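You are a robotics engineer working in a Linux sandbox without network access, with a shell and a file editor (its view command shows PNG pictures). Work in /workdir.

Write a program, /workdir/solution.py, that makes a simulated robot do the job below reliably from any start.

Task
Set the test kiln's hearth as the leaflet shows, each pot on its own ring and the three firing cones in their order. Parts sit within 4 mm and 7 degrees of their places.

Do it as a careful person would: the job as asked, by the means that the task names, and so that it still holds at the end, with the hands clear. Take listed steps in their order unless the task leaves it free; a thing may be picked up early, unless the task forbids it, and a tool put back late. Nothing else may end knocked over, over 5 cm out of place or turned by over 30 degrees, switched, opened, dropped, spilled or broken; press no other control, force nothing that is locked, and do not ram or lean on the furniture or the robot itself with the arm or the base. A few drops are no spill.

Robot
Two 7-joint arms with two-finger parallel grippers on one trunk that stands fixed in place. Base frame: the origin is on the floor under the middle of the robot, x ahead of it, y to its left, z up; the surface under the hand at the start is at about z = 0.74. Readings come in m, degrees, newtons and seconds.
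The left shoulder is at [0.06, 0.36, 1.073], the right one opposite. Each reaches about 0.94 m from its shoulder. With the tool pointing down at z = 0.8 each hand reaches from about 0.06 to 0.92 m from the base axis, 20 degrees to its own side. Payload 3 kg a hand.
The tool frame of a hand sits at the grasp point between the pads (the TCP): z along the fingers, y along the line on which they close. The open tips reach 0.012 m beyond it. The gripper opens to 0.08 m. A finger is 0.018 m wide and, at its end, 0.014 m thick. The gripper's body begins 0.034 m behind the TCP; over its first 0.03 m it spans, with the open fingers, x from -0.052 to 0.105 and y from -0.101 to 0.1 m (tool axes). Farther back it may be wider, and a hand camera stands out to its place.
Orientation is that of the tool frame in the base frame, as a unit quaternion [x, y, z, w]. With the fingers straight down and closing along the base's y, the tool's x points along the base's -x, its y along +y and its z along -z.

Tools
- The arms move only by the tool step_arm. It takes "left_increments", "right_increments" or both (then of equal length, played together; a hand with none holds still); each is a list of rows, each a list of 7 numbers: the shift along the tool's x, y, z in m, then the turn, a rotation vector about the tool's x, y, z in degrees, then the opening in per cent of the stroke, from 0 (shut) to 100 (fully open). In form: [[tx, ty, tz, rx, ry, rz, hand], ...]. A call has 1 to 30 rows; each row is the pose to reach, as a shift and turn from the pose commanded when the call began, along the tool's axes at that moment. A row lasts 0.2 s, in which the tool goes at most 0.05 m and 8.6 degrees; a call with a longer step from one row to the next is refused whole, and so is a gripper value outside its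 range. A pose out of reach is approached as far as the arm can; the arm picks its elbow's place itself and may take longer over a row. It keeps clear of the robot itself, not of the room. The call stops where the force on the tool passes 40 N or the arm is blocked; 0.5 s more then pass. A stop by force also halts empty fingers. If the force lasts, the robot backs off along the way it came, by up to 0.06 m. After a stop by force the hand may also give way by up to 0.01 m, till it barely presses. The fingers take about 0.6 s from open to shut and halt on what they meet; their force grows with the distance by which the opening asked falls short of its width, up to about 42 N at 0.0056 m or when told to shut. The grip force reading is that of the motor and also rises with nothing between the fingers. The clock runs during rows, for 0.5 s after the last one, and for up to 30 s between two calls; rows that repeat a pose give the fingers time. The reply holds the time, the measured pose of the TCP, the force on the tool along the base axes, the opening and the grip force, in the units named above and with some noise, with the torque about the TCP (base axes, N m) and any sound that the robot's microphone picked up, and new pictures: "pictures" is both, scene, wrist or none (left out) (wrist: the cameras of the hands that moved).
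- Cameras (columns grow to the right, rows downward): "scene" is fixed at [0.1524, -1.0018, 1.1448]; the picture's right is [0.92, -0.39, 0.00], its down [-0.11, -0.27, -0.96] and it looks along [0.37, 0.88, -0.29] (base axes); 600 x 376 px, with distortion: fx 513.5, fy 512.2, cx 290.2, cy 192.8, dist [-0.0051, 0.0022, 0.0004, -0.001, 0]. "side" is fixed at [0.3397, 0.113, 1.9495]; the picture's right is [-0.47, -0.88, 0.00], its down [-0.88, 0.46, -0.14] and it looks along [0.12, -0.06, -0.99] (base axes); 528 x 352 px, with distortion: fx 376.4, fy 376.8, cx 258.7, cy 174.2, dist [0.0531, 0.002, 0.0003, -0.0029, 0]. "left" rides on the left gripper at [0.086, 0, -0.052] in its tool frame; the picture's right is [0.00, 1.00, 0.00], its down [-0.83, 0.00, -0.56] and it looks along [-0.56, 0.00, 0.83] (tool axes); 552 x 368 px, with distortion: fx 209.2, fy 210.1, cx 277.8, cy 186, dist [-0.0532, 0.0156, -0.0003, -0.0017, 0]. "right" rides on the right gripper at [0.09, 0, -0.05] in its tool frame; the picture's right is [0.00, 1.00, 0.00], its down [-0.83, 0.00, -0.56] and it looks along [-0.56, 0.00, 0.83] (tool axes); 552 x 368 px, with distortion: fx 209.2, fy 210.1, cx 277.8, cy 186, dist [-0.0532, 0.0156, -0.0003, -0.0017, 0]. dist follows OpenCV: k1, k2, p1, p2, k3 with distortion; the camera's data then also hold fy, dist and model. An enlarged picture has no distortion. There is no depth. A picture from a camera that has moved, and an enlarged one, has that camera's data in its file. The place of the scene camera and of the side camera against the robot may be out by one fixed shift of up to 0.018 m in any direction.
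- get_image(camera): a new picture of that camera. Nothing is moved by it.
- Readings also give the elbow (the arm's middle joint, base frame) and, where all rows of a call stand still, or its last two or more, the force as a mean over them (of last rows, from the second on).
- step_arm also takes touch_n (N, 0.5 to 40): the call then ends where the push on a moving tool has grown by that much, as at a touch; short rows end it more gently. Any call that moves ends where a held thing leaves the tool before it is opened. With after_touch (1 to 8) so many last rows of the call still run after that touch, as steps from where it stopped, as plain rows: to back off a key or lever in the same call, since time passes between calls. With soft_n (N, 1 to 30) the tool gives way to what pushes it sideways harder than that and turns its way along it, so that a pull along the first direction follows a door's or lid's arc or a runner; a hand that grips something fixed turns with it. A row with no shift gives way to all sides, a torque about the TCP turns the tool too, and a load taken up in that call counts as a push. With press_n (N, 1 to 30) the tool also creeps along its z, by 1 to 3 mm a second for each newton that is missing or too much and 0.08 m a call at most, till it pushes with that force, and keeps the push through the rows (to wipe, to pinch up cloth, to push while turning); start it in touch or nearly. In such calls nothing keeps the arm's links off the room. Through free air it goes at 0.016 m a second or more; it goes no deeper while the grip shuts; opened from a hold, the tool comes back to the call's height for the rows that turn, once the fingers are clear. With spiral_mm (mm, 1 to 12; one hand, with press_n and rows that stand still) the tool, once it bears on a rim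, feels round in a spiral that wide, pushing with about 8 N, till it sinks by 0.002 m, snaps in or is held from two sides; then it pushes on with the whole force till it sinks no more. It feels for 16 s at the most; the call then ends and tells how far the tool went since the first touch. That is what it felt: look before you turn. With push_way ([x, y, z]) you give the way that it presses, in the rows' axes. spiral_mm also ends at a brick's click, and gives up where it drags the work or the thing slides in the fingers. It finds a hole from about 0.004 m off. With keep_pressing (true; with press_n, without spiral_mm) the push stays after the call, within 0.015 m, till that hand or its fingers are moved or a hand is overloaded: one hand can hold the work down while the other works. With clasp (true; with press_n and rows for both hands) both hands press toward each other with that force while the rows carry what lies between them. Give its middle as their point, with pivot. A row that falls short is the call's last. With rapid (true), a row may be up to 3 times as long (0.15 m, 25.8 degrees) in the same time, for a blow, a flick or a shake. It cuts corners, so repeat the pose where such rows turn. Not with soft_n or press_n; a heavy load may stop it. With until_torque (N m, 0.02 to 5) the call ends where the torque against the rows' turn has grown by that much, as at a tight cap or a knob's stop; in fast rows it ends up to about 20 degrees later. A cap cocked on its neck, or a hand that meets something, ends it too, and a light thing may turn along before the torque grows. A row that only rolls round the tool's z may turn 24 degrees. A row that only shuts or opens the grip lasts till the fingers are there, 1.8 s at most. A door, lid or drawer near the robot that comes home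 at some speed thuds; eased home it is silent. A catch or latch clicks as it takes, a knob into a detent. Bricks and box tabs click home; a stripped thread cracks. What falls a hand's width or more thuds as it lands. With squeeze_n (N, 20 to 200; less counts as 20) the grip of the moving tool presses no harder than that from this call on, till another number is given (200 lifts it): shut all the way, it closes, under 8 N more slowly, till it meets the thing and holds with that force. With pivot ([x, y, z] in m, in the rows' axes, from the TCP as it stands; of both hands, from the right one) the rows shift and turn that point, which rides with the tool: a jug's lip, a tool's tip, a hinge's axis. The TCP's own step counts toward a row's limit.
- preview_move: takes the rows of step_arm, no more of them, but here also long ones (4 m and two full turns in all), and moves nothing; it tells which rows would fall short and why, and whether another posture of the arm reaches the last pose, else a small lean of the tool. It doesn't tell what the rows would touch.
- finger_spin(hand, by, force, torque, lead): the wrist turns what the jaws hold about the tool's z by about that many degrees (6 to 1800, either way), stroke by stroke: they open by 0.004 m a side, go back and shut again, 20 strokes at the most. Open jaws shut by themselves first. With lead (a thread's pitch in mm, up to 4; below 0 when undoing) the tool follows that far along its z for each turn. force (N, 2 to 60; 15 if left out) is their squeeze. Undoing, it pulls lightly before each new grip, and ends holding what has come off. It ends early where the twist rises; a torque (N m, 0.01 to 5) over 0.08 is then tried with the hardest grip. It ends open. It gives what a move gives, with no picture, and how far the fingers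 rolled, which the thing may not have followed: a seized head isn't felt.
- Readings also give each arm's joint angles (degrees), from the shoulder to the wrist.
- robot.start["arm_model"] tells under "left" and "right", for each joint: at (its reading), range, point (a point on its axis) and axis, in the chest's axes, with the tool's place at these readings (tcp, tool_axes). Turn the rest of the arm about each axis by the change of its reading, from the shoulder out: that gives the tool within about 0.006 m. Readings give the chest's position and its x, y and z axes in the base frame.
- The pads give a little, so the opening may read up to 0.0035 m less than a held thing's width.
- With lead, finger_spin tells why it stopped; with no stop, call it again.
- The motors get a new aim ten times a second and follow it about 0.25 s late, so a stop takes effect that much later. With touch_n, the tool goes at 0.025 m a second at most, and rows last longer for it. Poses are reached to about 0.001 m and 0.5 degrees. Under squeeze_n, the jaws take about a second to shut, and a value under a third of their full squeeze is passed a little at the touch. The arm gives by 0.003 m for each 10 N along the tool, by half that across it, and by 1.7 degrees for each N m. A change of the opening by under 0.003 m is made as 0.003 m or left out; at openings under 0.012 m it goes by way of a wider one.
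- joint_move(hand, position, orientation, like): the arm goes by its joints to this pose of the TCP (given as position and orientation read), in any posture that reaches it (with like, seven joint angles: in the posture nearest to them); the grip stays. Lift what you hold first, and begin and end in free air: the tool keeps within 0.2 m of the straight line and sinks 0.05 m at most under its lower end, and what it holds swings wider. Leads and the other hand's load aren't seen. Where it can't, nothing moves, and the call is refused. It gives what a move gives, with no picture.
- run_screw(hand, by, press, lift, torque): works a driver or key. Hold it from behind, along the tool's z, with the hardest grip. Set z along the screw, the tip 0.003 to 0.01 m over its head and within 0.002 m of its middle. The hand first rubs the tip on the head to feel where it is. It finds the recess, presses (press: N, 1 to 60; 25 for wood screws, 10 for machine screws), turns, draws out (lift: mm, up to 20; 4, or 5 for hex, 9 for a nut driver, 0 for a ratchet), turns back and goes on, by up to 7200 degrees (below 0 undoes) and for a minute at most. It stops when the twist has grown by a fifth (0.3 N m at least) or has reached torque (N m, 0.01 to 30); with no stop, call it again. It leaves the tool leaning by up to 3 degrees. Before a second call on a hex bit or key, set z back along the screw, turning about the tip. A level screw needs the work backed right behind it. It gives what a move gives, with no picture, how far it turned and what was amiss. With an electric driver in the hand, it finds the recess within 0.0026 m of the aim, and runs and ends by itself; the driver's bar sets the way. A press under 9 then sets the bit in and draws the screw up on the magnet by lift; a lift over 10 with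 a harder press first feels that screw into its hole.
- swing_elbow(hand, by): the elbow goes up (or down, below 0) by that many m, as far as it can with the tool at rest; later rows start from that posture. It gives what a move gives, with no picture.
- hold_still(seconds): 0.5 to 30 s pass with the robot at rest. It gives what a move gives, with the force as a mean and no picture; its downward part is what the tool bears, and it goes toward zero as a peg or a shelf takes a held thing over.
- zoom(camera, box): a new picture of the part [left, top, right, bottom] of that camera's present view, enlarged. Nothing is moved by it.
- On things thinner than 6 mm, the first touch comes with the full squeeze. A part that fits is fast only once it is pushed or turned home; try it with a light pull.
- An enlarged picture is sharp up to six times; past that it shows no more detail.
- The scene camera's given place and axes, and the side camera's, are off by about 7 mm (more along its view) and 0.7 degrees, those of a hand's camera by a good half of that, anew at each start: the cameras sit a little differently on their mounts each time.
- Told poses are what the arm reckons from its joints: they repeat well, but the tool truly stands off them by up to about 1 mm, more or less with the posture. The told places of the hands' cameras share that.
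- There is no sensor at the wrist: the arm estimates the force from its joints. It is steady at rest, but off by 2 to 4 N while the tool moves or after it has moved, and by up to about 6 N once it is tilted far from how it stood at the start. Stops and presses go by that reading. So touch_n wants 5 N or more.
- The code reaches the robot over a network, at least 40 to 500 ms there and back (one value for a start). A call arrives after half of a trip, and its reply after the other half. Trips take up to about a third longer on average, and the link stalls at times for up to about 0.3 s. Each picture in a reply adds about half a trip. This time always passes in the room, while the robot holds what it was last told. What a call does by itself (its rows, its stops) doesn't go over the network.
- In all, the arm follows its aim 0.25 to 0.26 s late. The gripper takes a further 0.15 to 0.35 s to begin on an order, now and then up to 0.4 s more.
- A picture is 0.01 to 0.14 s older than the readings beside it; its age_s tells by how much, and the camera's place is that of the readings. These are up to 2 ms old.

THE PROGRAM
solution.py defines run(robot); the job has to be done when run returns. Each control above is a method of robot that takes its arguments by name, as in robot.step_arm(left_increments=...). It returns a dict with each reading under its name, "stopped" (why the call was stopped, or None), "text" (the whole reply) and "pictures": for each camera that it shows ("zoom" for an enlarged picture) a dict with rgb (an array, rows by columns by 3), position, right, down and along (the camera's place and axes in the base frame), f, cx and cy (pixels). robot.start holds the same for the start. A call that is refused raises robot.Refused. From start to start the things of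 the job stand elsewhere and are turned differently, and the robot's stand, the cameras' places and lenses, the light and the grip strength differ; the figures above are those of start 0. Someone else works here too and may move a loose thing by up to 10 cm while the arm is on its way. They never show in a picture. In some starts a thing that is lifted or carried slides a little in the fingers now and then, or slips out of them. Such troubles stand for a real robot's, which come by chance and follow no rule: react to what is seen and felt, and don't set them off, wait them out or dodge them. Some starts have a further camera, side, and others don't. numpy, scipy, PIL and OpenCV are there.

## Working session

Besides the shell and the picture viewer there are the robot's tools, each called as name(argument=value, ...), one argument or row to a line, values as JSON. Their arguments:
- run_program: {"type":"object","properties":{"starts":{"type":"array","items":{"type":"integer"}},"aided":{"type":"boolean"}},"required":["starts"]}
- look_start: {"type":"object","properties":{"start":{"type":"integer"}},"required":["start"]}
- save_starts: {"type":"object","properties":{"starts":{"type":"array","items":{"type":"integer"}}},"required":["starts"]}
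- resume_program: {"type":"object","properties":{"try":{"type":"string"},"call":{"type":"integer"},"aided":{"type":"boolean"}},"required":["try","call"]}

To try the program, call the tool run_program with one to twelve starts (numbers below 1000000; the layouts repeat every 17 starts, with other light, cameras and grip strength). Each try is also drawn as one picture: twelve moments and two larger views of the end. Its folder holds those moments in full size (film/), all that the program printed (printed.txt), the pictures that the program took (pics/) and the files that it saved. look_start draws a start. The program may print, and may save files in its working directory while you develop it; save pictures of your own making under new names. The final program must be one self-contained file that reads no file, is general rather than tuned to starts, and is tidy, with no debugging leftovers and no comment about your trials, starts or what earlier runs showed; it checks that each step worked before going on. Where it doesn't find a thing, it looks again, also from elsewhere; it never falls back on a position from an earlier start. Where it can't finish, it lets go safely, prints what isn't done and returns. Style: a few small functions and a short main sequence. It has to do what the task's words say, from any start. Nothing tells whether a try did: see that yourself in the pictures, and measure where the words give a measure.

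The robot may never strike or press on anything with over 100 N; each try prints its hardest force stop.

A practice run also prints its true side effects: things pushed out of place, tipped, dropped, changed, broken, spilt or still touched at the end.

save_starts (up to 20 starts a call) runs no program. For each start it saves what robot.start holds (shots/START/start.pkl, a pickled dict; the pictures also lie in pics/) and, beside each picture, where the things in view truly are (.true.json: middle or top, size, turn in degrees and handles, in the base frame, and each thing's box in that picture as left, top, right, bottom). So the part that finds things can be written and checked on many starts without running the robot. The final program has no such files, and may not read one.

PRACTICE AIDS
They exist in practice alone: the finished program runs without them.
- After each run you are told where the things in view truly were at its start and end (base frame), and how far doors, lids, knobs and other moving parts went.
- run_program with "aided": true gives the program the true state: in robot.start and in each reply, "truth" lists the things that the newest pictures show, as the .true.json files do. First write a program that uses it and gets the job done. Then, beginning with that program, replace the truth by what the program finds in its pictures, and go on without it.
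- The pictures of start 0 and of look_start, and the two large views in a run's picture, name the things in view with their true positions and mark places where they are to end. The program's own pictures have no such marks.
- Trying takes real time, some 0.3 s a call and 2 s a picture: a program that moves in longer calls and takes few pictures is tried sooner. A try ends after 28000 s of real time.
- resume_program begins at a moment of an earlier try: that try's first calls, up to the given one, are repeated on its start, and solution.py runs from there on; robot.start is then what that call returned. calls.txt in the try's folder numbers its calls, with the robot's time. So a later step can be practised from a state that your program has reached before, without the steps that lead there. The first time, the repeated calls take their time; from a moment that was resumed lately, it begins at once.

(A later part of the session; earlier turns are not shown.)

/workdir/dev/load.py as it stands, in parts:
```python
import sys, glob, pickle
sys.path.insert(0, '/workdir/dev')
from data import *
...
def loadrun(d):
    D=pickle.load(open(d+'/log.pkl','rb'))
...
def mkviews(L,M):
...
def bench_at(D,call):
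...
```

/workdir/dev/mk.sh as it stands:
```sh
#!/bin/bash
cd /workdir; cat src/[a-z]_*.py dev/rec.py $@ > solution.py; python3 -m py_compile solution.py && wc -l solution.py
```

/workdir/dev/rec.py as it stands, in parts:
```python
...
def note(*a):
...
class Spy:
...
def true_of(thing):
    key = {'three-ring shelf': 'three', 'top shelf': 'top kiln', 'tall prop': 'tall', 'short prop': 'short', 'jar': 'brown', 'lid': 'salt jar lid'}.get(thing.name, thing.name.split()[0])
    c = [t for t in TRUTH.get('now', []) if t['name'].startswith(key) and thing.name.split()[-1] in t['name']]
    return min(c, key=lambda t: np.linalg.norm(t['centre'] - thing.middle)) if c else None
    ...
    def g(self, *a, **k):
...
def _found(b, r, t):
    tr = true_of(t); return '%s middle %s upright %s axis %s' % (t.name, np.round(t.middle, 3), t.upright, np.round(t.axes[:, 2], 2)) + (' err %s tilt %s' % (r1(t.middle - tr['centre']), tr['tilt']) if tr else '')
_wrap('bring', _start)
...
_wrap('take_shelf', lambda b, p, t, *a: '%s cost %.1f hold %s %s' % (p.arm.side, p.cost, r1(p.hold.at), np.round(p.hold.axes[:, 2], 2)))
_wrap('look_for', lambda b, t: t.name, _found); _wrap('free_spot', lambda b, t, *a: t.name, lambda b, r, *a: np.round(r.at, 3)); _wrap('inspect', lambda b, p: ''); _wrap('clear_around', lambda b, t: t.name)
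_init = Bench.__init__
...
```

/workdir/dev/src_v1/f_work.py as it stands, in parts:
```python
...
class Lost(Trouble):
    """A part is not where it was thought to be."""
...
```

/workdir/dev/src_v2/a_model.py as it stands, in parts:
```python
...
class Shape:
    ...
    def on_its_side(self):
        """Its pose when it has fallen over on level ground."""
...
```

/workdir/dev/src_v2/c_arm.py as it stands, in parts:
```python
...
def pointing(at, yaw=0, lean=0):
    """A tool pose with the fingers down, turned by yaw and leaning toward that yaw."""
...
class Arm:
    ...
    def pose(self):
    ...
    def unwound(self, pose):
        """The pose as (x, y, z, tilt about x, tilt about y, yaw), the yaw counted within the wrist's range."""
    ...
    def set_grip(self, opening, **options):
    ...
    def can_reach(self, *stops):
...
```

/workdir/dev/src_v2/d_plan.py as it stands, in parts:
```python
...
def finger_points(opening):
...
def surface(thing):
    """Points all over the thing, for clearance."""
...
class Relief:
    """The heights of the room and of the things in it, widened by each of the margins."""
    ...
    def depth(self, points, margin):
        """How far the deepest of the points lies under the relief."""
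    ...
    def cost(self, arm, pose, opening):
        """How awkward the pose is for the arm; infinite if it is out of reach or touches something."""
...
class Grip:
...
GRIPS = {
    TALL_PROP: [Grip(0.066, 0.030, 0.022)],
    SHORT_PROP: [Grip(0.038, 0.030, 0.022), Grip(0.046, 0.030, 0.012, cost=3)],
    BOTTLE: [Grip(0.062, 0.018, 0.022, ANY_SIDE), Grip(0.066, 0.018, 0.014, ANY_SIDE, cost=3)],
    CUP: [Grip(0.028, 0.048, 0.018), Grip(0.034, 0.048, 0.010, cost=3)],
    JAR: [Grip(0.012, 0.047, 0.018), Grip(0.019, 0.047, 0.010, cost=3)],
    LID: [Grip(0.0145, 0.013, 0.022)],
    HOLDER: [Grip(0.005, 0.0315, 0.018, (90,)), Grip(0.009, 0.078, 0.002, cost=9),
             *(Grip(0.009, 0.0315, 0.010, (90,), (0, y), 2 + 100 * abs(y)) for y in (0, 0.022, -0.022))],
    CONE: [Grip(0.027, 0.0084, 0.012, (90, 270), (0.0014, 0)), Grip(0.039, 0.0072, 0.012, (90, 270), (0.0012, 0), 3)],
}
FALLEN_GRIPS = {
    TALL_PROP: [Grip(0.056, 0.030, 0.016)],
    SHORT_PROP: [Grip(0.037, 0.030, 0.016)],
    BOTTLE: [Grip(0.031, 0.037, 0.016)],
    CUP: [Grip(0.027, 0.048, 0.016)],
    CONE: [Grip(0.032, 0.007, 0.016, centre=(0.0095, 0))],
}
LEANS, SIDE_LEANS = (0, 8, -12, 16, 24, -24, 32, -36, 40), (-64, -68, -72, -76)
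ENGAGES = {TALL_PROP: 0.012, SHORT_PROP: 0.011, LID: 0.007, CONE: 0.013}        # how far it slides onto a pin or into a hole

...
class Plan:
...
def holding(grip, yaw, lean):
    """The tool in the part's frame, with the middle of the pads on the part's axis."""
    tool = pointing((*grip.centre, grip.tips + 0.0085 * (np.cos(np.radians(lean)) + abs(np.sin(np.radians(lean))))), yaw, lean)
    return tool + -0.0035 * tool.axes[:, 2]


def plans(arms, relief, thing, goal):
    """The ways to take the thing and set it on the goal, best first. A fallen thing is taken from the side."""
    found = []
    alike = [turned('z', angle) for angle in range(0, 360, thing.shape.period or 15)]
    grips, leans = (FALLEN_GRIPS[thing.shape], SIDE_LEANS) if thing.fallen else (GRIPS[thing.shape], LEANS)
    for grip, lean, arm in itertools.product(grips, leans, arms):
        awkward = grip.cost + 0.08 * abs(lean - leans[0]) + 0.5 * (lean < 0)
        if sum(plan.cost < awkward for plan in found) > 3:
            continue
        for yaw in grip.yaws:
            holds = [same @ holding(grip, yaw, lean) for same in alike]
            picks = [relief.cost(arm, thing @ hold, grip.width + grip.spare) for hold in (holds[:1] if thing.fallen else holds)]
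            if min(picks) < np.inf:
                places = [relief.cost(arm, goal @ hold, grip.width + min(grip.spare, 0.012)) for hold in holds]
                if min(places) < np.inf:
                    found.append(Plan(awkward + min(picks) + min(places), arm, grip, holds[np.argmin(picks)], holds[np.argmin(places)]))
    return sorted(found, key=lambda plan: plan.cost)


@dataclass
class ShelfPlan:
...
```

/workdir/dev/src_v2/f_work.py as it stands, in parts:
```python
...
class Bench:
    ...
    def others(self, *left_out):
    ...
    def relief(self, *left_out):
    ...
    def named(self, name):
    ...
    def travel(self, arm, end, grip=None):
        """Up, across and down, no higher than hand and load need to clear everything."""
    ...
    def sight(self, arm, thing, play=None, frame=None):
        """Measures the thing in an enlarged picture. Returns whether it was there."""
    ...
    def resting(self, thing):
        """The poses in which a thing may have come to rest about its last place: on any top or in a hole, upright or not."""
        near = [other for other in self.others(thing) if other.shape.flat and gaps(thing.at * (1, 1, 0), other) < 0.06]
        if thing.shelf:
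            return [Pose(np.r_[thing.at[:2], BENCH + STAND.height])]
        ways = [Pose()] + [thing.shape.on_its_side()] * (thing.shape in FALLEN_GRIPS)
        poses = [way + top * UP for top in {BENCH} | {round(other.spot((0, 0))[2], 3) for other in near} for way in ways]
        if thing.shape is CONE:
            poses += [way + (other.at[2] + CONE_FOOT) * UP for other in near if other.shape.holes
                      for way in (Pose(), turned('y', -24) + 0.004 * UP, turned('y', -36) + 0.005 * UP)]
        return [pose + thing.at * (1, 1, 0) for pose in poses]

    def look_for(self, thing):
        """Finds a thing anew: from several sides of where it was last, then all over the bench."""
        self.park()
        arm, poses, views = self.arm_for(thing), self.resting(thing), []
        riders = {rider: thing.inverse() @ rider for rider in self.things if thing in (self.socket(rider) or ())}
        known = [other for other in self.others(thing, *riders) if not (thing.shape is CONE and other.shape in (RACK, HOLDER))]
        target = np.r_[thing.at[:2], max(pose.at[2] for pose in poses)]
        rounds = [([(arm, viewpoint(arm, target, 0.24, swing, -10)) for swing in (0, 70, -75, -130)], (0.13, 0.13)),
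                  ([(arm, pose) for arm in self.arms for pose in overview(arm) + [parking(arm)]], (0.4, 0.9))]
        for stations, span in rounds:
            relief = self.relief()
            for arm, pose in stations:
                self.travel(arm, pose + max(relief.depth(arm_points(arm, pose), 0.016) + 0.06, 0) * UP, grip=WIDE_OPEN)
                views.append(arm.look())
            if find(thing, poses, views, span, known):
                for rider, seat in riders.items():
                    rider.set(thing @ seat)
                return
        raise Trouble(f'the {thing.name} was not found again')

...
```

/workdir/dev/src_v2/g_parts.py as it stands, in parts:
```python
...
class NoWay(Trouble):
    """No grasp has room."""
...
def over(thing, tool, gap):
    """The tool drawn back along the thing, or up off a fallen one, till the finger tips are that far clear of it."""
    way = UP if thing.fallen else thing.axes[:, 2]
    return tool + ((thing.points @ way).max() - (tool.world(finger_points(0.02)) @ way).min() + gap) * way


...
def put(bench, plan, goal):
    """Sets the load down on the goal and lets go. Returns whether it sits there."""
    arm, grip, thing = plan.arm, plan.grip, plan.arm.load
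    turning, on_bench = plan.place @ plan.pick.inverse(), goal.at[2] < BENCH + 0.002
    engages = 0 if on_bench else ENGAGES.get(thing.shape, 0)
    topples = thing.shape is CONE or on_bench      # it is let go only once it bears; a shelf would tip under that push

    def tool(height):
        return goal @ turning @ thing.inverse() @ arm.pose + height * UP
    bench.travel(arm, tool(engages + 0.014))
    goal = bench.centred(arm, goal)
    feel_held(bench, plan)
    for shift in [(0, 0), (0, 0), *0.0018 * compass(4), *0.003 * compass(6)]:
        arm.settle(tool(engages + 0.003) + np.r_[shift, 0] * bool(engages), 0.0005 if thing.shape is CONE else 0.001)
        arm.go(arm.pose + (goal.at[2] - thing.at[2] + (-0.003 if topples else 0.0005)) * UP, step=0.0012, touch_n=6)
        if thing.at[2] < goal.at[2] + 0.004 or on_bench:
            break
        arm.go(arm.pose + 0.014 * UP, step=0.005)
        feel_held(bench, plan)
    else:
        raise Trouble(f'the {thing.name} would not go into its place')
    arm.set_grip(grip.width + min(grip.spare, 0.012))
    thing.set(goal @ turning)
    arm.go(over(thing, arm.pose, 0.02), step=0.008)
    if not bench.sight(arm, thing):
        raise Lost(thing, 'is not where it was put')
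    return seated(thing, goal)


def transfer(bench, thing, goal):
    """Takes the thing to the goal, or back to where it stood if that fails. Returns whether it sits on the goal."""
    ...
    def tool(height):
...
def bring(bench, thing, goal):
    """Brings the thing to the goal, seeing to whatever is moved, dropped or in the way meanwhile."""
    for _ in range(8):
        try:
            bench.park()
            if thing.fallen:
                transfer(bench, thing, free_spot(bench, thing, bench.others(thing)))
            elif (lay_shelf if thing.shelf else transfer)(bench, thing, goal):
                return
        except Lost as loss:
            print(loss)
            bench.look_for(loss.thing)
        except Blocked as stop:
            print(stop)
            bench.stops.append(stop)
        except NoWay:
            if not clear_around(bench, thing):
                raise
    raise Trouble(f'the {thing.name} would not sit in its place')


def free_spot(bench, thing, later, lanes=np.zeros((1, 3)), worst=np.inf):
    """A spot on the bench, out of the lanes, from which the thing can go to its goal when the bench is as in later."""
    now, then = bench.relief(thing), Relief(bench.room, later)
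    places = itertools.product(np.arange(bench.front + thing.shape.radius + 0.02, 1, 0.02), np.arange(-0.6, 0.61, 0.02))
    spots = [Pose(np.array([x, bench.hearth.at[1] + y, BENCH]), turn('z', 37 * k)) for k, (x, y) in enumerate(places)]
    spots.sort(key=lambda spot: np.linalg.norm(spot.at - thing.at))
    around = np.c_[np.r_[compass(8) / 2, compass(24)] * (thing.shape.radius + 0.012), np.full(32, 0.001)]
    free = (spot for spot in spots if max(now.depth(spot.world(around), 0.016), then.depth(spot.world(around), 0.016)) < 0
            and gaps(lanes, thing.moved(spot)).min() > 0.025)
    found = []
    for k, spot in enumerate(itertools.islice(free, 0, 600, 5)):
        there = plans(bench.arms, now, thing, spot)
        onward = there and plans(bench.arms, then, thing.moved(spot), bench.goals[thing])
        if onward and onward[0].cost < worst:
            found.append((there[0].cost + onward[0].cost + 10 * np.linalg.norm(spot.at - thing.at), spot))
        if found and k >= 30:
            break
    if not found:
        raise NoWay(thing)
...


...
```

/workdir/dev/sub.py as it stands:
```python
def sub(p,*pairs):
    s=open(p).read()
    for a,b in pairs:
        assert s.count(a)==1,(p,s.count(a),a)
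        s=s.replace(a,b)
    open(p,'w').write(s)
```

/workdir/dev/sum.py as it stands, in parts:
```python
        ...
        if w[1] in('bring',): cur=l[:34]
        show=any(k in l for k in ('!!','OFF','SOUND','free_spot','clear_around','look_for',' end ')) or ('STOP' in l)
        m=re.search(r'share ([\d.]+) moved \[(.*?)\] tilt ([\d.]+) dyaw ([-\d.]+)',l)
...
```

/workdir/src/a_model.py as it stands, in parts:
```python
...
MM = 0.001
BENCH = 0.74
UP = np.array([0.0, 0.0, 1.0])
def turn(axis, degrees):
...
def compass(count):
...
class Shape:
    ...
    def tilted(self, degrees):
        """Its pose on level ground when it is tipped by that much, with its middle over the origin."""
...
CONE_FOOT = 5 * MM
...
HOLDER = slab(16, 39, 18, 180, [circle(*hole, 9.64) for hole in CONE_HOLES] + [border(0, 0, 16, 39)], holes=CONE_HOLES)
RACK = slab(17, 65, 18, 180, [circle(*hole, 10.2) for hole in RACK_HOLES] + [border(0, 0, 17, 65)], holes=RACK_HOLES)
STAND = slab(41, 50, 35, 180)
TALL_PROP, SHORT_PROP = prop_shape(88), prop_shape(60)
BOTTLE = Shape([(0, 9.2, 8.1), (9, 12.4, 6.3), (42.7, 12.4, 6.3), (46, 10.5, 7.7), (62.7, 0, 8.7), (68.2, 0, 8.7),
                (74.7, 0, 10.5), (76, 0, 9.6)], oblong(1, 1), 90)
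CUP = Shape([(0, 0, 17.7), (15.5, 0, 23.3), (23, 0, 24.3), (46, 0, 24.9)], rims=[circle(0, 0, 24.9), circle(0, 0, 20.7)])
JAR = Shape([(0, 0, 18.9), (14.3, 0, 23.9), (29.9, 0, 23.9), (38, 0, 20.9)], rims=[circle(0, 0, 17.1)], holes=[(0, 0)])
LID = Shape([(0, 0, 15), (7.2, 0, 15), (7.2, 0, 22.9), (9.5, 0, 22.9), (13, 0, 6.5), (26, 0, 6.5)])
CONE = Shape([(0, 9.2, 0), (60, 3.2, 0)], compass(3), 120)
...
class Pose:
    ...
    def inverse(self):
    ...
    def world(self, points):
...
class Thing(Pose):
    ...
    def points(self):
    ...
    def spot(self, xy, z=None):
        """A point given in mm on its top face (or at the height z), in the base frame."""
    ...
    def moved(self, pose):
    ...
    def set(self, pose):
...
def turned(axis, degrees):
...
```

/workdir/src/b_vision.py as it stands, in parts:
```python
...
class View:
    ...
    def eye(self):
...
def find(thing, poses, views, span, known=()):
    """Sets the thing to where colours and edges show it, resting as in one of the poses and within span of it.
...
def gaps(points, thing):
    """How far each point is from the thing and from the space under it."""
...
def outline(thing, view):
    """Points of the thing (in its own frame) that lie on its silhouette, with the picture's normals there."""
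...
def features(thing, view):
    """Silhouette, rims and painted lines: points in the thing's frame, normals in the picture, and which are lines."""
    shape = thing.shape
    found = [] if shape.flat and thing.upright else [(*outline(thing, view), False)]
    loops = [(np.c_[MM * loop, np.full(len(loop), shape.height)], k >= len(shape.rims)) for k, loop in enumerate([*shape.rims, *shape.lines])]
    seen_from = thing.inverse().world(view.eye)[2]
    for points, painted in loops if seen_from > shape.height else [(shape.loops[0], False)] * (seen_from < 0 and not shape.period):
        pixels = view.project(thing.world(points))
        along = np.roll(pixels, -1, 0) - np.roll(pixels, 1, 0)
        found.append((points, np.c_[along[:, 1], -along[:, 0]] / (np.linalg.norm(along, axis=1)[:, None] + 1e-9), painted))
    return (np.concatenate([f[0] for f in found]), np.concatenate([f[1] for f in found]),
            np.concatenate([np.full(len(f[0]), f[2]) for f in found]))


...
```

```bash
cd /workdir && cat > /tmp/e.py <<'E'
import sys; sys.path.insert(0,'/workdir/dev')
from sub import sub
sub('src/d_plan.py',
('''    HOLDER: [Grip(0.005, 0.0315, 0.018, (90,)), Grip(0.009, 0.078, 0.002, cost=9),
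             *(Grip(0.009, 0.0315, 0.010, (90,), (0, y), 2 + 100 * abs(y)) for y in (0, 0.022, -0.022))],
''','''    HOLDER: [Grip(0.005, 0.0315, 0.018, (90,)),
             *(Grip(0.009, 0.0315, 0.010, (90,), (0, y), 2 + 100 * abs(y)) for y in (0, 0.022, -0.022)),
             *(Grip(0.010, 0.0775, 0.0025, (0,), (x, 0), 9 + 200 * abs(x)) for x in (0, 0.008, -0.008))],
'''),
('''FALLEN_GRIPS = {
    TALL_PROP: [Grip(0.056, 0.030, 0.016)],
    SHORT_PROP: [Grip(0.037, 0.030, 0.016)],
    BOTTLE: [Grip(0.031, 0.037, 0.016)],
    CUP: [Grip(0.027, 0.048, 0.016)],
    CONE: [Grip(0.032, 0.007, 0.016, centre=(0.0095, 0))],
}
LEANS, SIDE_LEANS = (0, 8, -12, 16, 24, -24, 32, -36, 40), (-64, -68, -72, -76)
''','''FALLEN_GRIPS = {shape: [Grip(tips, width, spare, (0, 180), (aside, 0), 3 * (spare < 0.01)) for spare in (0.016, 0.008)]
                for shape, tips, width, aside in (
                    (TALL_PROP, 0.058, 0.030, 0.001), (SHORT_PROP, 0.037, 0.030, 0.001), (BOTTLE, 0.026, 0.037, 0),
                    (CUP, 0.024, 0.048, 0), (JAR, 0.014, 0.047, 0), (LID, -0.003, 0.0455, 0), (HOLDER, -0.001, 0.0775, 0),
                    (CONE, 0.028, 0.007, 0.0095))}
RIGHTS = {TALL_PROP: 8, SHORT_PROP: 12, BOTTLE: 15, CUP: 26, JAR: 30, LID: 56, HOLDER: 40, CONE: 4}    # tilts from which it drops onto its foot
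LEANS = (0, 8, -12, 16, 24, -24, 32, -36, 40)
SIDE_LEANS = sorted((sign * lean for lean in range(36, 150, 8) for sign in (-1, 1)), key=lambda lean: abs(abs(lean) - 68))
'''),
('''    tool = pointing((*grip.centre, grip.tips + 0.0085 * (np.cos(np.radians(lean)) + abs(np.sin(np.radians(lean))))), yaw, lean)
''','''    tool = pointing((*grip.centre, grip.tips + 0.0085 * np.abs(turn('y', lean)[0]).sum()), yaw, lean)
'''),
('''        awkward = grip.cost + 0.08 * abs(lean - leans[0]) + 0.5 * (lean < 0)
''','''        awkward = grip.cost + 0.08 * abs(abs(lean) - abs(leans[0])) + 0.5 * (lean < 0)
'''),
('''            holds = [same @ holding(grip, yaw, lean) for same in alike]
            picks = [relief.cost(arm, thing @ hold, grip.width + grip.spare) for hold in (holds[:1] if thing.fallen else holds)]
            if min(picks) < np.inf:
                places = [relief.cost(arm, goal @ hold, grip.width + min(grip.spare, 0.012)) for hold in holds]
                if min(places) < np.inf:
                    found.append(Plan(awkward + min(picks) + min(places), arm, grip, holds[np.argmin(picks)], holds[np.argmin(places)]))
    return sorted(found, key=lambda plan: plan.cost)
''','''            holds = [same @ holding(grip, yaw, lean) for same in alike]
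            if holds[0].inverse().world(thing.shape.loops)[..., 2].min() < -0.031:         # it would meet the palm
                continue
            picking, pick = easiest(arm, relief, thing, holds, grip.width + grip.spare)
            if picking < np.inf:
                placing, place = easiest(arm, relief, goal, holds, grip.width + min(grip.spare, 0.012))
                if placing < np.inf:
                    found.append(Plan(awkward + picking + placing, arm, grip, pick, place))
    return sorted(found, key=lambda plan: plan.cost)
'''),
('''def plans(arms''','''def easiest(arm, relief, pose, holds, opening):
    """The cheapest of the holds on a part in that pose, with its cost; on a lying part only the first is level."""
    costs = [relief.cost(arm, pose @ hold, opening) for hold in (holds if abs(pose.axes[2, 2]) > 0.6 else holds[:1])]
    return min(costs), holds[np.argmin(costs)]


def plans(arms'''))
sub('src/f_work.py',
('''        """The poses in which a thing may have come to rest about its last place: on any top or in a hole, upright or not."""
        near = [other for other in self.others(thing) if other.shape.flat and gaps(thing.at * (1, 1, 0), other) < 0.06]
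        if thing.shelf:
            return [Pose(np.r_[thing.at[:2], BENCH + STAND.height])]
        ways = [Pose()] + [thing.shape.on_its_side()] * (thing.shape in FALLEN_GRIPS)
        poses = [way + top * UP for top in {BENCH} | {round(other.spot((0, 0))[2], 3) for other in near} for way in ways]
        if thing.shape is CONE:
            poses += [way + (other.at[2] + CONE_FOOT) * UP for other in near if other.shape.holes
                      for way in (Pose(), turned('y', -24) + 0.004 * UP, turned('y', -36) + 0.005 * UP)]
        return [pose + thing.at * (1, 1, 0) for pose in poses]
''','''        """The poses in which a thing may have come to rest about its last place: on any top or in a hole, at any tilt."""
        if thing.shape not in GRIPS:
            return [Pose(np.r_[thing.at[:2], BENCH + STAND.height * thing.shelf])]
        near = [other for other in self.others(thing) if other.shape.flat and gaps(thing.at * (1, 1, 0), other) < 0.06]
        levels = [BENCH] + [other.spot((0, 0))[2] for other in near]
        levels += [other.at[2] + CONE_FOOT for other in near if other.shape.holes and thing.shape is CONE]
        levels += [self.goals[thing].at[2]] * bool(gaps(thing.at * (1, 1, 0), self.hearth) < 0.06)
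        return [thing.shape.tilted(tilt) + np.r_[thing.at[:2], level] for level in set(np.round(levels, 3)) for tilt in range(0, 181, 18)]
'''),
('''        known = [other for other in self.others(thing, *riders) if not (thing.shape is CONE and other.shape in (RACK, HOLDER))]
        target = np.r_[thing.at[:2], max(pose.at[2] for pose in poses)]
''','''        target = np.r_[thing.at[:2], max(pose.at[2] for pose in poses if pose.upright)]
'''),
('''find(thing, poses, views, span, known):''','''find(thing, poses, views, span, self.others(thing, *riders)):'''))
sub('src/g_parts.py',
('''    """The tool drawn back along the thing, or up off a fallen one, till the finger tips are that far clear of it."""
    way = UP if thing.fallen else thing.axes[:, 2]
    return tool + ((thing.points @ way).max() - (tool.world(finger_points(0.02)) @ way).min() + gap) * way
''','''    """The tool raised till the finger tips are that far above the thing."""
    return tool + (thing.points[:, 2].max() - tool.world(finger_points(0.02))[:, 2].min() + gap) * UP
'''),
('''    turning, on_bench = plan.place @ plan.pick.inverse(), goal.at[2] < BENCH + 0.002
    engages = 0 if on_bench else ENGAGES.get(thing.shape, 0)
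    topples = thing.shape is CONE or on_bench      # it is let go only once it bears; a shelf would tip under that push
''','''    turning, on_bench = plan.place @ plan.pick.inverse(), thing.moved(goal).points[:, 2].min() < BENCH + 0.003
    engages = 0.005 if on_bench else ENGAGES.get(thing.shape, 0)
    press = 0.006 if on_bench else 0.003 if thing.shape is CONE else -0.0005       # a shelf would tip under a push
'''),
('''(goal.at[2] - thing.at[2] + (-0.003 if topples else 0.0005)) * UP''','''(goal.at[2] - thing.at[2] - press) * UP'''),
('''    if not bench.sight(arm, thing):
        raise Lost(thing, 'is not where it was put')
''','''    if plan.pick.axes[2, 2] > -0.6 or not (thing.upright and bench.sight(arm, thing)):
        bench.look_for(thing)
'''),
('''                transfer(bench, thing, free_spot(bench, thing, bench.others(thing)))
''','''                stand_up(bench, thing)
'''),
('''def free_spot(bench, thing, later, lanes=np.zeros((1, 3)), worst=np.inf):
    """A spot on the bench, out of the lanes, from which the thing can go to its goal when the bench is as in later."""
    now, then = bench.relief(thing), Relief(bench.room, later)
    places = itertools.product(np.arange(bench.front + thing.shape.radius + 0.02, 1, 0.02), np.arange(-0.6, 0.61, 0.02))
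    spots = [Pose(np.array([x, bench.hearth.at[1] + y, BENCH]), turn('z', 37 * k)) for k, (x, y) in enumerate(places)]
    spots.sort(key=lambda spot: np.linalg.norm(spot.at - thing.at))
    around = np.c_[np.r_[compass(8) / 2, compass(24)] * (thing.shape.radius + 0.012), np.full(32, 0.001)]
''','''def stand_up(bench, thing):
    """Turns a fallen thing back onto its foot or, failing that, lays it where that can be done."""
    for tilt in (0, RIGHTS[thing.shape] / 2, RIGHTS[thing.shape], 135 if thing.shape is LID else 88):
        with suppress(NoWay):
            return transfer(bench, thing, free_spot(bench, thing, bench.others(thing), tilt=tilt))
    raise NoWay(thing)


def free_spot(bench, thing, later, lanes=np.zeros((1, 3)), worst=np.inf, tilt=0):
    """A pose on the bench, out of the lanes, from which the thing can go on when the bench is as in later."""
    now, then, shape = bench.relief(thing), Relief(bench.room, later), thing.shape
    if not plans(bench.arms, now, thing, thing):
        raise NoWay(thing)
    lying = tilt > RIGHTS[shape]
    reach = max(shape.radius, lying * shape.height / 2) + 0.012
    places = itertools.product(np.arange(bench.front + reach + 0.008, 1, 0.02), np.arange(-0.6, 0.61, 0.02))
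    spots = [Pose(np.array([x, bench.hearth.at[1] + y, BENCH]), turn('z', 37 * k)) for k, (x, y) in enumerate(places)]
    spots.sort(key=lambda spot: np.linalg.norm(spot.at - thing.at))
    around = np.c_[np.r_[compass(8) / 2, compass(24)] * reach, np.full(32, 0.001)]
'''),
('''        there = plans(bench.arms, now, thing, spot)
        onward = there and plans(bench.arms, then, thing.moved(spot), bench.goals[thing])
        if onward and onward[0].cost < worst:
            found.append((there[0].cost + onward[0].cost + 10 * np.linalg.norm(spot.at - thing.at), spot))
''','''        pose = spot @ shape.tilted(tilt)
        next_step = (thing.moved(pose), spot @ shape.tilted(RIGHTS[shape])) if lying else (thing.moved(spot), bench.goals[thing])
        there = plans(bench.arms, now, thing, pose)
        onward = there and plans(bench.arms, then, *next_step)
        if onward and onward[0].cost < worst:
            found.append((there[0].cost + onward[0].cost + 10 * np.linalg.norm(spot.at - thing.at), pose))
'''))
E
python3 /tmp/e.py && cat > /tmp/a.py <<'E'
import sys,time; sys.path.insert(0,'/workdir/dev')
from load import *
def show(b,t,g):
    p=plans(b.arms,b.relief(t),t,g)[0]
    print('   ',p.arm.side,'cost %.1f'%p.cost,'pick',np.round(p.arm.unwound(t@p.pick),2),'place',np.round(p.arm.unwound(g@p.place),2),'goal tilt %.0f'%np.degrees(np.arccos(g.axes[2,2])))
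import load
def tr(b,t,g):
    show(b,t,g); t.set(g)
    if g.axes[2,2]>0.5: t.set(Pose(np.r_[g.at[:2],BENCH]))
load.transfer=tr
for run,call,name,callsets in (('106',261,'short prop',((265,267,270,272),(282,284,287,289))),('113',334,'white cup',((338,340,343,345),))):
    D=loadrun('/workdir/runs/022_start'+run); b=bench_at(D,call)
    t=[t for t in b.named(name) if t.at[2]<0.75][0]; P=b.resting(t)
    for calls in callsets:
        t0=time.time(); views=mkviews([l for l in D['log'] if l['call'] in calls],D['mounts'])
        print(len(P),find(t,P,views,(0.13,0.13),b.others(t)),t.middle,t.axes[:,2],time.time()-t0)
    while t.fallen:
        t0=time.time(); stand_up(b,t); print(time.time()-t0)
D=loadrun('/workdir/runs/022_start108'); b=bench_at(D,47); t=b.named('cone holder')[0]; show(b,t,free_spot(b,t,b.others(t)))
E
OMP_NUM_THREADS=1 python3 /tmp/a.py
```

```text
Traceback (most recent call last):
  File "/tmp/a.py", line 16, in <module>
    print(len(P),find(t,P,views,(0.13,0.13),b.others(t)),t.middle,t.axes[:,2],time.time()-t0)
                 ~~~~^^^^^^^^^^^^^^^^^^^^^^^^^^^^^^^^^^^
  File "/workdir/src/b_vision.py", line 156, in find
    share = fit(guess, views, leeway(guess) if guess.upright else (5, 5, 4, 10, 10, 10), known)
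  File "/workdir/src/b_vision.py", line 277, in fit
    traces = [trace for trace in (Trace(here, view, mask, reach, floor) for view, mask in zip(views, masks)) if len(trace.points)]
                                 ^^^^^^^^^^^^^^^^^^^^^^^^^^^^^^^^^^^^^^^^^^^^^^^^^^^^^^^^^^^^^^^^^^^^^^^^^^^
  File "/workdir/src/b_vision.py", line 277, in <genexpr>
    traces = [trace for trace in (Trace(here, view, mask, reach, floor) for view, mask in zip(views, masks)) if len(trace.points)]
                                  ~~~~~^^^^^^^^^^^^^^^^^^^^^^^^^^^^^^^^
  File "/workdir/src/b_vision.py", line 221, in __init__
    points, normals, painted = features(thing, view)
                               ~~~~~~~~^^^^^^^^^^^^^
  File "/workdir/src/b_vision.py", line 209, in features
    for points, painted in loops if seen_from > shape.height else [(shape.loops[0], False)] * (seen_from < 0 and not shape.period):
                                                                  ~~~~~~~~~~~~~~~~~~~~~~~~~~^~~~~~~~~~~~~~~~~~~~~~~~~~~~~~~~~~~~~~
TypeError: can't multiply sequence by non-int of type 'numpy.bool'
```

```bash
cd /workdir && cat > /tmp/e.py <<'E'
import sys; sys.path.insert(0,'/workdir/dev')
from sub import sub
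sub('src/b_vision.py',
('''    shape = thing.shape
    found = [] if shape.flat and thing.upright else [(*outline(thing, view), False)]
    loops = [(np.c_[MM * loop, np.full(len(loop), shape.height)], k >= len(shape.rims)) for k, loop in enumerate([*shape.rims, *shape.lines])]
    seen_from = thing.inverse().world(view.eye)[2]
    for points, painted in loops if seen_from > shape.height else [(shape.loops[0], False)] * (seen_from < 0 and not shape.period):
''','''    shape, eye, loops = thing.shape, thing.inverse().world(view.eye), []
    if thing.upright or eye[2] > shape.height:
        loops = [np.c_[MM * loop, np.full(len(loop), shape.height)] for loop in (*shape.rims, *shape.lines)]
    elif eye[2] < 0 and not shape.period:
        loops = shape.loops[:1]
    found = [] if shape.flat and thing.upright else [(*outline(thing, view), False)]
    for k, points in enumerate(loops):
'''),
('''        found.append((points, np.c_[along[:, 1], -along[:, 0]] / (np.linalg.norm(along, axis=1)[:, None] + 1e-9), painted))
''','''        normals = np.c_[along[:, 1], -along[:, 0]] / (np.linalg.norm(along, axis=1)[:, None] + 1e-9)
        found.append((points, normals, k >= len(loops) - len(shape.lines)))
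'''))
E
python3 /tmp/e.py && OMP_NUM_THREADS=1 python3 /tmp/a.py
```

```text
11 1.3095162720364444 [0.5596 0.3819 0.7541] [0.6214 0.7835 0.003 ] 3.978837490081787
11 1.3047643066487378 [0.5594 0.3815 0.7541] [0.621  0.7833 0.028 ] 4.1120219230651855
    left cost 5.0 pick [   0.57    0.39    0.76  -15.26   13.59 -128.15] place [   0.53    0.36    0.79   50.53  -45.5  -132.  ] goal tilt 0
17.887268781661987
11 1.201618100479395 [ 0.7205 -0.6468  0.7627] [ 0.5397 -0.7991  0.265 ] 3.7409212589263916
    right cost 9.3 pick [  0.72  -0.65   0.77 -12.61 -12.33 124.4 ] place [  0.68  -0.63   0.78 -65.91  -3.45  93.  ] goal tilt 26
81.05579781532288
    left cost 17.5 pick [   0.66    0.07    0.76    0.     -0.   -190.63] place [   0.65    0.35    0.76    0.     -0.   -130.  ] goal tilt 0
```

```bash
cd /workdir && cat > dev/rig2.py <<'E'

# ---- dev rig: drop parts on purpose so that the recovery is practised
DROPPED = set(); RNG = np.random.default_rng(DROP_SEED if 'DROP_SEED' in globals() else 1)
_put = put
def put(bench, plan, goal):
    arm, thing = plan.arm, plan.arm.load
    if thing not in DROPPED and thing.shape in DROP_SHAPES and RNG.random() < DROP_SHARE:
        DROPPED.add(thing); relief = bench.relief(thing)
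        for _ in range(60):
            tilt = RNG.choice([-1, 1]) * RNG.uniform(*DROP_TILT)
            pose = (arm.pose + RNG.uniform(0.04, 0.075) * UP) @ turned('y', tilt)
            load = thing.moved(pose @ arm.pose.inverse() @ thing)
            if relief.cost(arm, pose, plan.grip.width + 0.012) < 8 and relief.depth(surface(load), 0.003) < -0.005 and arm.can_reach(pose):
                bench.travel(arm, pose); note('RIG drop', thing.name, round(tilt)); arm.set_grip(min(plan.grip.width + 0.02, 0.08))
                raise Lost(thing, 'was dropped by the rig')
    return _put(bench, plan, goal)
E
cat > /tmp/cfg.py <<'E'

DROP_SHAPES = (TALL_PROP, SHORT_PROP, BOTTLE, CUP, JAR, LID, HOLDER); DROP_SHARE = 0.6; DROP_TILT = (15, 50)
E
python3 - <<'E'
import sys; sys.path.insert(0,'/workdir/dev')
from sub import sub
sub('/workdir/dev/sum.py',("'look_for',' end '","'look_for','RIG',' end '"))
sub('/workdir/dev/rec.py',("""'%s middle %s upright %s axis %s' % (t.name, np.round(t.middle, 3), t.upright, np.round(t.axes[:, 2], 2))""","""'%s middle %s tilt %.0f' % (t.name, np.round(t.middle, 3), np.degrees(np.arccos(min(1, t.axes[2, 2]))))"""),
("lambda b, r, *a: np.round(r.at, 3))","lambda b, r, *a: '%s tilt %.0f' % (np.round(r.at, 3), np.degrees(np.arccos(min(1, r.axes[2, 2])))))"),
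("'lid': 'salt jar lid'}","'lid': 'salt jar lid', 'cone holder': 'cone plaque'}"),("thing.name.split()[-1] in t['name']]","thing.name.split()[-1].replace('holder', 'plaque') in t['name']]"))
E
sh dev/mk.sh /tmp/cfg.py dev/rig2.py
```

```text
1542 solution.py
```

run_program(
  starts=[2,4,7,10,13,15],
  aided=true,
)

```text
start 2: the program ran to its end; ended at 941 s after 378 calls; force stops 0; side effects: none; picture: runs/023_start2/film.png
truly, at the start (base frame, m): tall kiln prop middle [0.506, 0.323, 0.793], turned 1.0 degrees; tall kiln prop middle [0.758, 0.048, 0.793], turned -113.0 degrees; tall kiln prop middle [0.434, 0.315, 0.793], turned -46.0 degrees; green bud bottle middle [0.652, -0.524, 0.778], turned 154.0 degrees; black bud bottle middle [0.724, -0.524, 0.778], turned -176.0 degrees; blue bud bottle middle [0.837, -0.149, 0.778], turned 104.0 degrees; three-ring kiln shelf middle [0.711, 0.218, 0.779], turned -67.0 degrees; short kiln prop middle [0.536, 0.136, 0.779], turned 156.0 degrees; short kiln prop middle [0.506, 0.012, 0.779], turned 13.0 degrees; short kiln prop middle [0.608, 0.388, 0.779], turned 107.0 degrees; white sake cup middle [0.527, -0.374, 0.763], turned 35.0 degrees; red sake cup middle [0.518, -0.216, 0.763], turned -85.0 degrees; yellow sake cup middle [0.537, -0.293, 0.763], turned 24.0 degrees; top kiln shelf middle [0.67, -0.315, 0.779], turned -90.0 degrees; brown salt jar middle [0.561, -0.509, 0.759], turned 102.0 degrees; salt jar lid middle [0.739, -0.44, 0.753], turned 137.0 degrees
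truly, at the end (base frame, m): tall kiln prop middle [0.506, 0.323, 0.793], turned 1.0 degrees; tall kiln prop middle [0.758, 0.048, 0.793], turned -113.0 degrees; tall kiln prop middle [0.434, 0.315, 0.793], turned -46.0 degrees; green bud bottle middle [0.566, -0.61, 0.778], turned 123.0 degrees; black bud bottle middle [0.716, -0.546, 0.763], turned 137.0 degrees; blue bud bottle middle [0.837, -0.149, 0.778], turned 104.0 degrees; three-ring kiln shelf middle [0.711, 0.218, 0.779], turned -67.0 degrees; short kiln prop middle [0.536, 0.136, 0.779], turned 156.0 degrees; short kiln prop middle [0.506, 0.012, 0.779], turned 13.0 degrees; short kiln prop middle [0.556, 0.39, 0.779], turned -163.0 degrees; white sake cup middle [0.527, -0.374, 0.763], turned 35.0 degrees; red sake cup middle [0.518, -0.216, 0.763], turned -85.0 degrees; yellow sake cup middle [0.537, -0.293, 0.763], turned 24.0 degrees; top kiln shelf middle [0.67, -0.315, 0.779], turned -90.0 degrees; brown salt jar middle [0.555, -0.506, 0.759], turned 95.0 degrees; salt jar lid middle [0.784, -0.469, 0.753], turned 139.0 degrees
the short prop was dropped by the rig
the lid was dropped by the rig
the black bottle was dropped by the rig
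the green bottle was dropped by the rig
the lid has been moved
the black bottle was missed by the fingers
the black bottle was missed by the fingers
the black bottle was missed by the fingers
the black bottle is not where it was
the black bottle was missed by the fingers
the black bottle is not where it was
Stopped because the black bottle would not sit in its place. Not set: tall prop, tall prop, tall prop, black bottle, green bottle, blue bottle, three-ring shelf, short prop, short prop, short prop, red cup, white cup, yellow cup, top shelf, cone holder, jar, lid, pink cone, yellow cone, green cone

start 4: the program ran to its end; ended at 192 s after 74 calls; force stops 0; side effects: none; picture: runs/023_start4/film.png
truly, at the start (base frame, m): tall kiln prop middle [0.755, 0.066, 0.793], turned -152.0 degrees; tall kiln prop middle [0.451, 0.187, 0.793], turned 166.0 degrees; tall kiln prop middle [0.498, 0.11, 0.793], turned 68.0 degrees; green bud bottle middle [0.623, -0.499, 0.778], turned 94.0 degrees; black bud bottle middle [0.538, -0.452, 0.778], turned -69.0 degrees; blue bud bottle middle [0.457, -0.442, 0.778], turned 171.0 degrees; three-ring kiln shelf middle [0.651, 0.301, 0.779], turned -95.0 degrees; short kiln prop middle [0.416, 0.323, 0.779], turned -119.0 degrees; short kiln prop middle [0.556, 0.134, 0.779], turned 176.0 degrees; short kiln prop middle [0.525, 0.338, 0.779], turned 70.0 degrees; white sake cup middle [0.486, -0.339, 0.763], turned -87.0 degrees; red sake cup middle [0.521, -0.196, 0.763], turned -69.0 degrees; yellow sake cup middle [0.398, -0.306, 0.763], turned -154.0 degrees; top kiln shelf middle [0.652, -0.249, 0.779], turned -92.0 degrees; brown salt jar middle [0.74, -0.516, 0.759], turned -118.0 degrees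; salt jar lid middle [0.431, -0.228, 0.753], turned 99.0 degrees
truly, at the end (base frame, m): tall kiln prop middle [0.761, 0.104, 0.755], turned -172.0 degrees; tall kiln prop middle [0.451, 0.187, 0.793], turned 166.0 degrees; tall kiln prop middle [0.498, 0.11, 0.793], turned 68.0 degrees; green bud bottle middle [0.623, -0.499, 0.778], turned 94.0 degrees; black bud bottle middle [0.538, -0.452, 0.778], turned -69.0 degrees; blue bud bottle middle [0.457, -0.442, 0.778], turned 171.0 degrees; three-ring kiln shelf middle [0.651, 0.301, 0.779], turned -95.0 degrees; short kiln prop middle [0.416, 0.323, 0.779], turned -119.0 degrees; short kiln prop middle [0.556, 0.134, 0.779], turned 176.0 degrees; short kiln prop middle [0.525, 0.338, 0.779], turned 70.0 degrees; white sake cup middle [0.486, -0.339, 0.763], turned -87.0 degrees; red sake cup middle [0.521, -0.196, 0.763], turned -69.0 degrees; yellow sake cup middle [0.398, -0.306, 0.763], turned -154.0 degrees; top kiln shelf middle [0.652, -0.249, 0.779], turned -92.0 degrees; brown salt jar middle [0.74, -0.516, 0.759], turned -118.0 degrees; salt jar lid middle [0.431, -0.228, 0.753], turned 99.0 degrees
the tall prop was dropped by the rig
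Stopped because no way was found to take the tall prop to its place. Not set: tall prop, tall prop, tall prop, black bottle, green bottle, blue bottle, three-ring shelf, short prop, short prop, short prop, red cup, white cup, yellow cup, top shelf, cone holder, jar, lid, pink cone, yellow cone, green cone

start 7: the program ran to its end; ended at 598 s after 272 calls; force stops 0; side effects: none; picture: runs/023_start7/film.png
truly, at the start (base frame, m): tall kiln prop middle [0.605, 0.113, 0.793], turned -6.0 degrees; tall kiln prop middle [0.554, 0.421, 0.793], turned 174.0 degrees; tall kiln prop middle [0.596, 0.245, 0.793], turned 87.0 degrees; green bud bottle middle [0.65, -0.25, 0.778], turned 20.0 degrees; black bud bottle middle [0.685, -0.342, 0.778], turned -13.0 degrees; blue bud bottle middle [0.61, -0.07, 0.778], turned 11.0 degrees; three-ring kiln shelf middle [0.832, 0.293, 0.779], turned -84.0 degrees; short kiln prop middle [0.673, 0.3, 0.779], turned 129.0 degrees; short kiln prop middle [0.642, 0.185, 0.779], turned -56.0 degrees; short kiln prop middle [0.78, 0.45, 0.779], turned -143.0 degrees; white sake cup middle [0.62, -0.171, 0.763], turned -163.0 degrees; red sake cup middle [0.577, -0.289, 0.763], turned -31.0 degrees; yellow sake cup middle [0.54, -0.208, 0.763], turned 8.0 degrees; top kiln shelf middle [0.792, -0.191, 0.779], turned -89.0 degrees; brown salt jar middle [0.726, -0.448, 0.759], turned 110.0 degrees; salt jar lid middle [0.842, -0.389, 0.753], turned 119.0 degrees
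truly, at the end (base frame, m): tall kiln prop middle [0.61, 0.134, 0.755], turned -11.0 degrees; tall kiln prop middle [0.554, 0.421, 0.793], turned 174.0 degrees; tall kiln prop middle [0.554, 0.27, 0.793], turned 88.0 degrees; green bud bottle middle [0.65, -0.25, 0.778], turned 20.0 degrees; black bud bottle middle [0.685, -0.342, 0.778], turned -13.0 degrees; blue bud bottle middle [0.61, -0.07, 0.778], turned 11.0 degrees; three-ring kiln shelf middle [0.832, 0.293, 0.779], turned -84.0 degrees; short kiln prop middle [0.653, 0.309, 0.779], turned 63.0 degrees; short kiln prop middle [0.573, 0.33, 0.779], turned -87.0 degrees; short kiln prop middle [0.817, 0.434, 0.755], turned -123.0 degrees; white sake cup middle [0.62, -0.171, 0.763], turned -163.0 degrees; red sake cup middle [0.577, -0.289, 0.763], turned -31.0 degrees; yellow sake cup middle [0.54, -0.208, 0.763], turned 8.0 degrees; top kiln shelf middle [0.792, -0.191, 0.779], turned -89.0 degrees; brown salt jar middle [0.726, -0.448, 0.759], turned 110.0 degrees; salt jar lid middle [0.892, -0.389, 0.753], turned 120.0 degrees
the short prop was dropped by the rig
the short prop was dropped by the rig
the lid was dropped by the rig
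the tall prop was dropped by the rig
the cone holder was dropped by the rig
the tall prop is not where it was
Stopped because no way was found to take the tall prop to its place. Not set: tall prop, tall prop, tall prop, black bottle, green bottle, blue bottle, three-ring shelf, short prop, short prop, short prop, red cup, white cup, yellow cup, top shelf, cone holder, jar, lid, pink cone, yellow cone, green cone

start 10: the program ran to its end; ended at 642 s after 247 calls; force stops 0; side effects: ks tall prop on the floor; picture: runs/023_start10/film.png
truly, at the start (base frame, m): tall kiln prop middle [0.458, -0.003, 0.793], turned -165.0 degrees; tall kiln prop middle [0.426, 0.344, 0.793], turned 141.0 degrees; tall kiln prop middle [0.518, 0.379, 0.793], turned 79.0 degrees; green bud bottle middle [0.487, -0.244, 0.778], turned -109.0 degrees; black bud bottle middle [0.407, -0.309, 0.778], turned -172.0 degrees; blue bud bottle middle [0.499, -0.178, 0.778], turned -3.0 degrees; three-ring kiln shelf middle [0.664, 0.278, 0.779], turned -100.0 degrees; short kiln prop middle [0.402, 0.169, 0.779], turned -56.0 degrees; short kiln prop middle [0.392, 0.44, 0.779], turned -13.0 degrees; short kiln prop middle [0.603, 0.445, 0.779], turned 98.0 degrees; white sake cup middle [0.456, -0.371, 0.763], turned 176.0 degrees; red sake cup middle [0.403, -0.132, 0.763], turned -79.0 degrees; yellow sake cup middle [0.46, -0.471, 0.763], turned -147.0 degrees; top kiln shelf middle [0.629, -0.17, 0.779], turned -87.0 degrees; brown salt jar middle [0.534, -0.336, 0.759], turned -173.0 degrees; salt jar lid middle [0.635, -0.435, 0.753], turned 80.0 degrees
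truly, at the end (base frame, m): tall kiln prop middle [0.417, 0.034, 0.755], turned -4.0 degrees; tall kiln prop middle [0.168, 0.446, 0.015], turned -125.0 degrees; tall kiln prop middle [0.524, 0.45, 0.793], turned -89.0 degrees; green bud bottle middle [0.487, -0.244, 0.778], turned -109.0 degrees; black bud bottle middle [0.407, -0.309, 0.778], turned -172.0 degrees; blue bud bottle middle [0.499, -0.178, 0.778], turned -3.0 degrees; three-ring kiln shelf middle [0.665, 0.278, 0.779], turned -100.0 degrees; short kiln prop middle [0.402, 0.169, 0.779], turned -56.0 degrees; short kiln prop middle [0.392, 0.44, 0.779], turned -13.0 degrees; short kiln prop middle [0.603, 0.445, 0.779], turned 98.0 degrees; white sake cup middle [0.456, -0.371, 0.763], turned 176.0 degrees; red sake cup middle [0.403, -0.132, 0.763], turned -79.0 degrees; yellow sake cup middle [0.46, -0.471, 0.763], turned -147.0 degrees; top kiln shelf middle [0.629, -0.17, 0.779], turned -87.0 degrees; brown salt jar middle [0.534, -0.336, 0.759], turned -173.0 degrees; salt jar lid middle [0.635, -0.435, 0.753], turned 80.0 degrees
the cone holder was dropped by the rig
the tall prop was dropped by the rig
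the tall prop was dropped by the rig
the tall prop was dropped by the rig
Stopped because no way was found to take the tall prop to its place. Not set: tall prop, tall prop, tall prop, black bottle, green bottle, blue bottle, three-ring shelf, short prop, short prop, short prop, red cup, white cup, yellow cup, top shelf, cone holder, jar, lid, pink cone, yellow cone, green cone

start 13: the program ran to its end; ended at 409 s after 148 calls; force stops 0; side effects: none; picture: runs/023_start13/film.png
truly, at the start (base frame, m): tall kiln prop middle [0.559, 0.064, 0.793], turned 30.0 degrees; tall kiln prop middle [0.478, 0.357, 0.793], turned 124.0 degrees; tall kiln prop middle [0.635, 0.177, 0.793], turned -89.0 degrees; green bud bottle middle [0.548, -0.403, 0.778], turned -41.0 degrees; black bud bottle middle [0.49, -0.278, 0.778], turned -115.0 degrees; blue bud bottle middle [0.868, -0.279, 0.778], turned -86.0 degrees; three-ring kiln shelf middle [0.776, 0.143, 0.779], turned -81.0 degrees; short kiln prop middle [0.499, 0.255, 0.779], turned -39.0 degrees; short kiln prop middle [0.64, 0.277, 0.779], turned -89.0 degrees; short kiln prop middle [0.518, 0.19, 0.779], turned -42.0 degrees; white sake cup middle [0.573, -0.29, 0.763], turned -166.0 degrees; red sake cup middle [0.473, -0.405, 0.763], turned 70.0 degrees; yellow sake cup middle [0.607, -0.568, 0.763], turned 164.0 degrees; top kiln shelf middle [0.707, -0.364, 0.779], turned -90.0 degrees; brown salt jar middle [0.719, -0.552, 0.759], turned 124.0 degrees; salt jar lid middle [0.497, -0.518, 0.753], turned -93.0 degrees
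truly, at the end (base frame, m): tall kiln prop middle [0.747, -0.6, 0.755], turned -2.0 degrees; tall kiln prop middle [0.478, 0.357, 0.793], turned 124.0 degrees; tall kiln prop middle [0.635, 0.177, 0.793], turned -89.0 degrees; green bud bottle middle [0.548, -0.403, 0.778], turned -41.0 degrees; black bud bottle middle [0.49, -0.278, 0.778], turned -115.0 degrees; blue bud bottle middle [0.868, -0.279, 0.778], turned -86.0 degrees; three-ring kiln shelf middle [0.776, 0.143, 0.779], turned -81.0 degrees; short kiln prop middle [0.499, 0.255, 0.779], turned -39.0 degrees; short kiln prop middle [0.64, 0.277, 0.779], turned -89.0 degrees; short kiln prop middle [0.518, 0.19, 0.779], turned -42.0 degrees; white sake cup middle [0.573, -0.29, 0.763], turned -166.0 degrees; red sake cup middle [0.473, -0.405, 0.763], turned 70.0 degrees; yellow sake cup middle [0.607, -0.568, 0.763], turned 164.0 degrees; top kiln shelf middle [0.707, -0.364, 0.779], turned -90.0 degrees; brown salt jar middle [0.63, -0.716, 0.762], turned -90.0 degrees; salt jar lid middle [0.497, -0.518, 0.753], turned -93.0 degrees
the jar was dropped by the rig
the tall prop was dropped by the rig
Stopped because no way was found to take the tall prop to its place. Not set: tall prop, tall prop, tall prop, black bottle, green bottle, blue bottle, three-ring shelf, short prop, short prop, short prop, red cup, white cup, yellow cup, top shelf, cone holder, jar, lid, pink cone, yellow cone, green cone

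start 15: the program ran to its end; ended at 357 s after 150 calls; force stops 0; side effects: none; picture: runs/023_start15/film.png
truly, at the start (base frame, m): tall kiln prop middle [0.783, 0.11, 0.793], turned -9.0 degrees; tall kiln prop middle [0.804, 0.209, 0.793], turned 130.0 degrees; tall kiln prop middle [0.588, 0.418, 0.793], turned 172.0 degrees; green bud bottle middle [0.434, -0.202, 0.778], turned -164.0 degrees; black bud bottle middle [0.522, -0.414, 0.778], turned -65.0 degrees; blue bud bottle middle [0.521, -0.227, 0.778], turned -109.0 degrees; three-ring kiln shelf middle [0.669, 0.283, 0.779], turned -90.0 degrees; short kiln prop middle [0.498, 0.19, 0.779], turned -1.0 degrees; short kiln prop middle [0.437, 0.203, 0.779], turned 51.0 degrees; short kiln prop middle [0.473, 0.281, 0.779], turned -158.0 degrees; white sake cup middle [0.439, -0.47, 0.763], turned 2.0 degrees; red sake cup middle [0.426, -0.272, 0.763], turned -162.0 degrees; yellow sake cup middle [0.521, -0.157, 0.763], turned -175.0 degrees; top kiln shelf middle [0.712, -0.305, 0.779], turned -91.0 degrees; brown salt jar middle [0.674, -0.543, 0.759], turned 87.0 degrees; salt jar lid middle [0.513, -0.328, 0.753], turned -27.0 degrees
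truly, at the end (base frame, m): tall kiln prop middle [0.695, -0.078, 0.833], turned -13.0 degrees; tall kiln prop middle [0.801, 0.29, 0.755], turned 62.0 degrees; tall kiln prop middle [0.588, 0.418, 0.793], turned 172.0 degrees; green bud bottle middle [0.434, -0.202, 0.778], turned -164.0 degrees; black bud bottle middle [0.522, -0.414, 0.778], turned -65.0 degrees; blue bud bottle middle [0.521, -0.227, 0.778], turned -109.0 degrees; three-ring kiln shelf middle [0.668, 0.283, 0.779], turned -90.0 degrees; short kiln prop middle [0.498, 0.19, 0.779], turned -1.0 degrees; short kiln prop middle [0.437, 0.203, 0.779], turned 51.0 degrees; short kiln prop middle [0.473, 0.281, 0.779], turned -158.0 degrees; white sake cup middle [0.439, -0.47, 0.763], turned 2.0 degrees; red sake cup middle [0.426, -0.272, 0.763], turned -162.0 degrees; yellow sake cup middle [0.521, -0.157, 0.763], turned -175.0 degrees; top kiln shelf middle [0.712, -0.305, 0.779], turned -91.0 degrees; brown salt jar middle [0.674, -0.543, 0.759], turned 87.0 degrees; salt jar lid middle [0.513, -0.328, 0.753], turned -27.0 degrees
the tall prop was dropped by the rig
the tall prop was dropped by the rig
Stopped because no way was found to take the tall prop to its place. Not set: tall prop, tall prop, black bottle, green bottle, blue bottle, three-ring shelf, short prop, short prop, short prop, red cup, white cup, yellow cup, top shelf, cone holder, jar, lid, pink cone, yellow cone, green cone
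```

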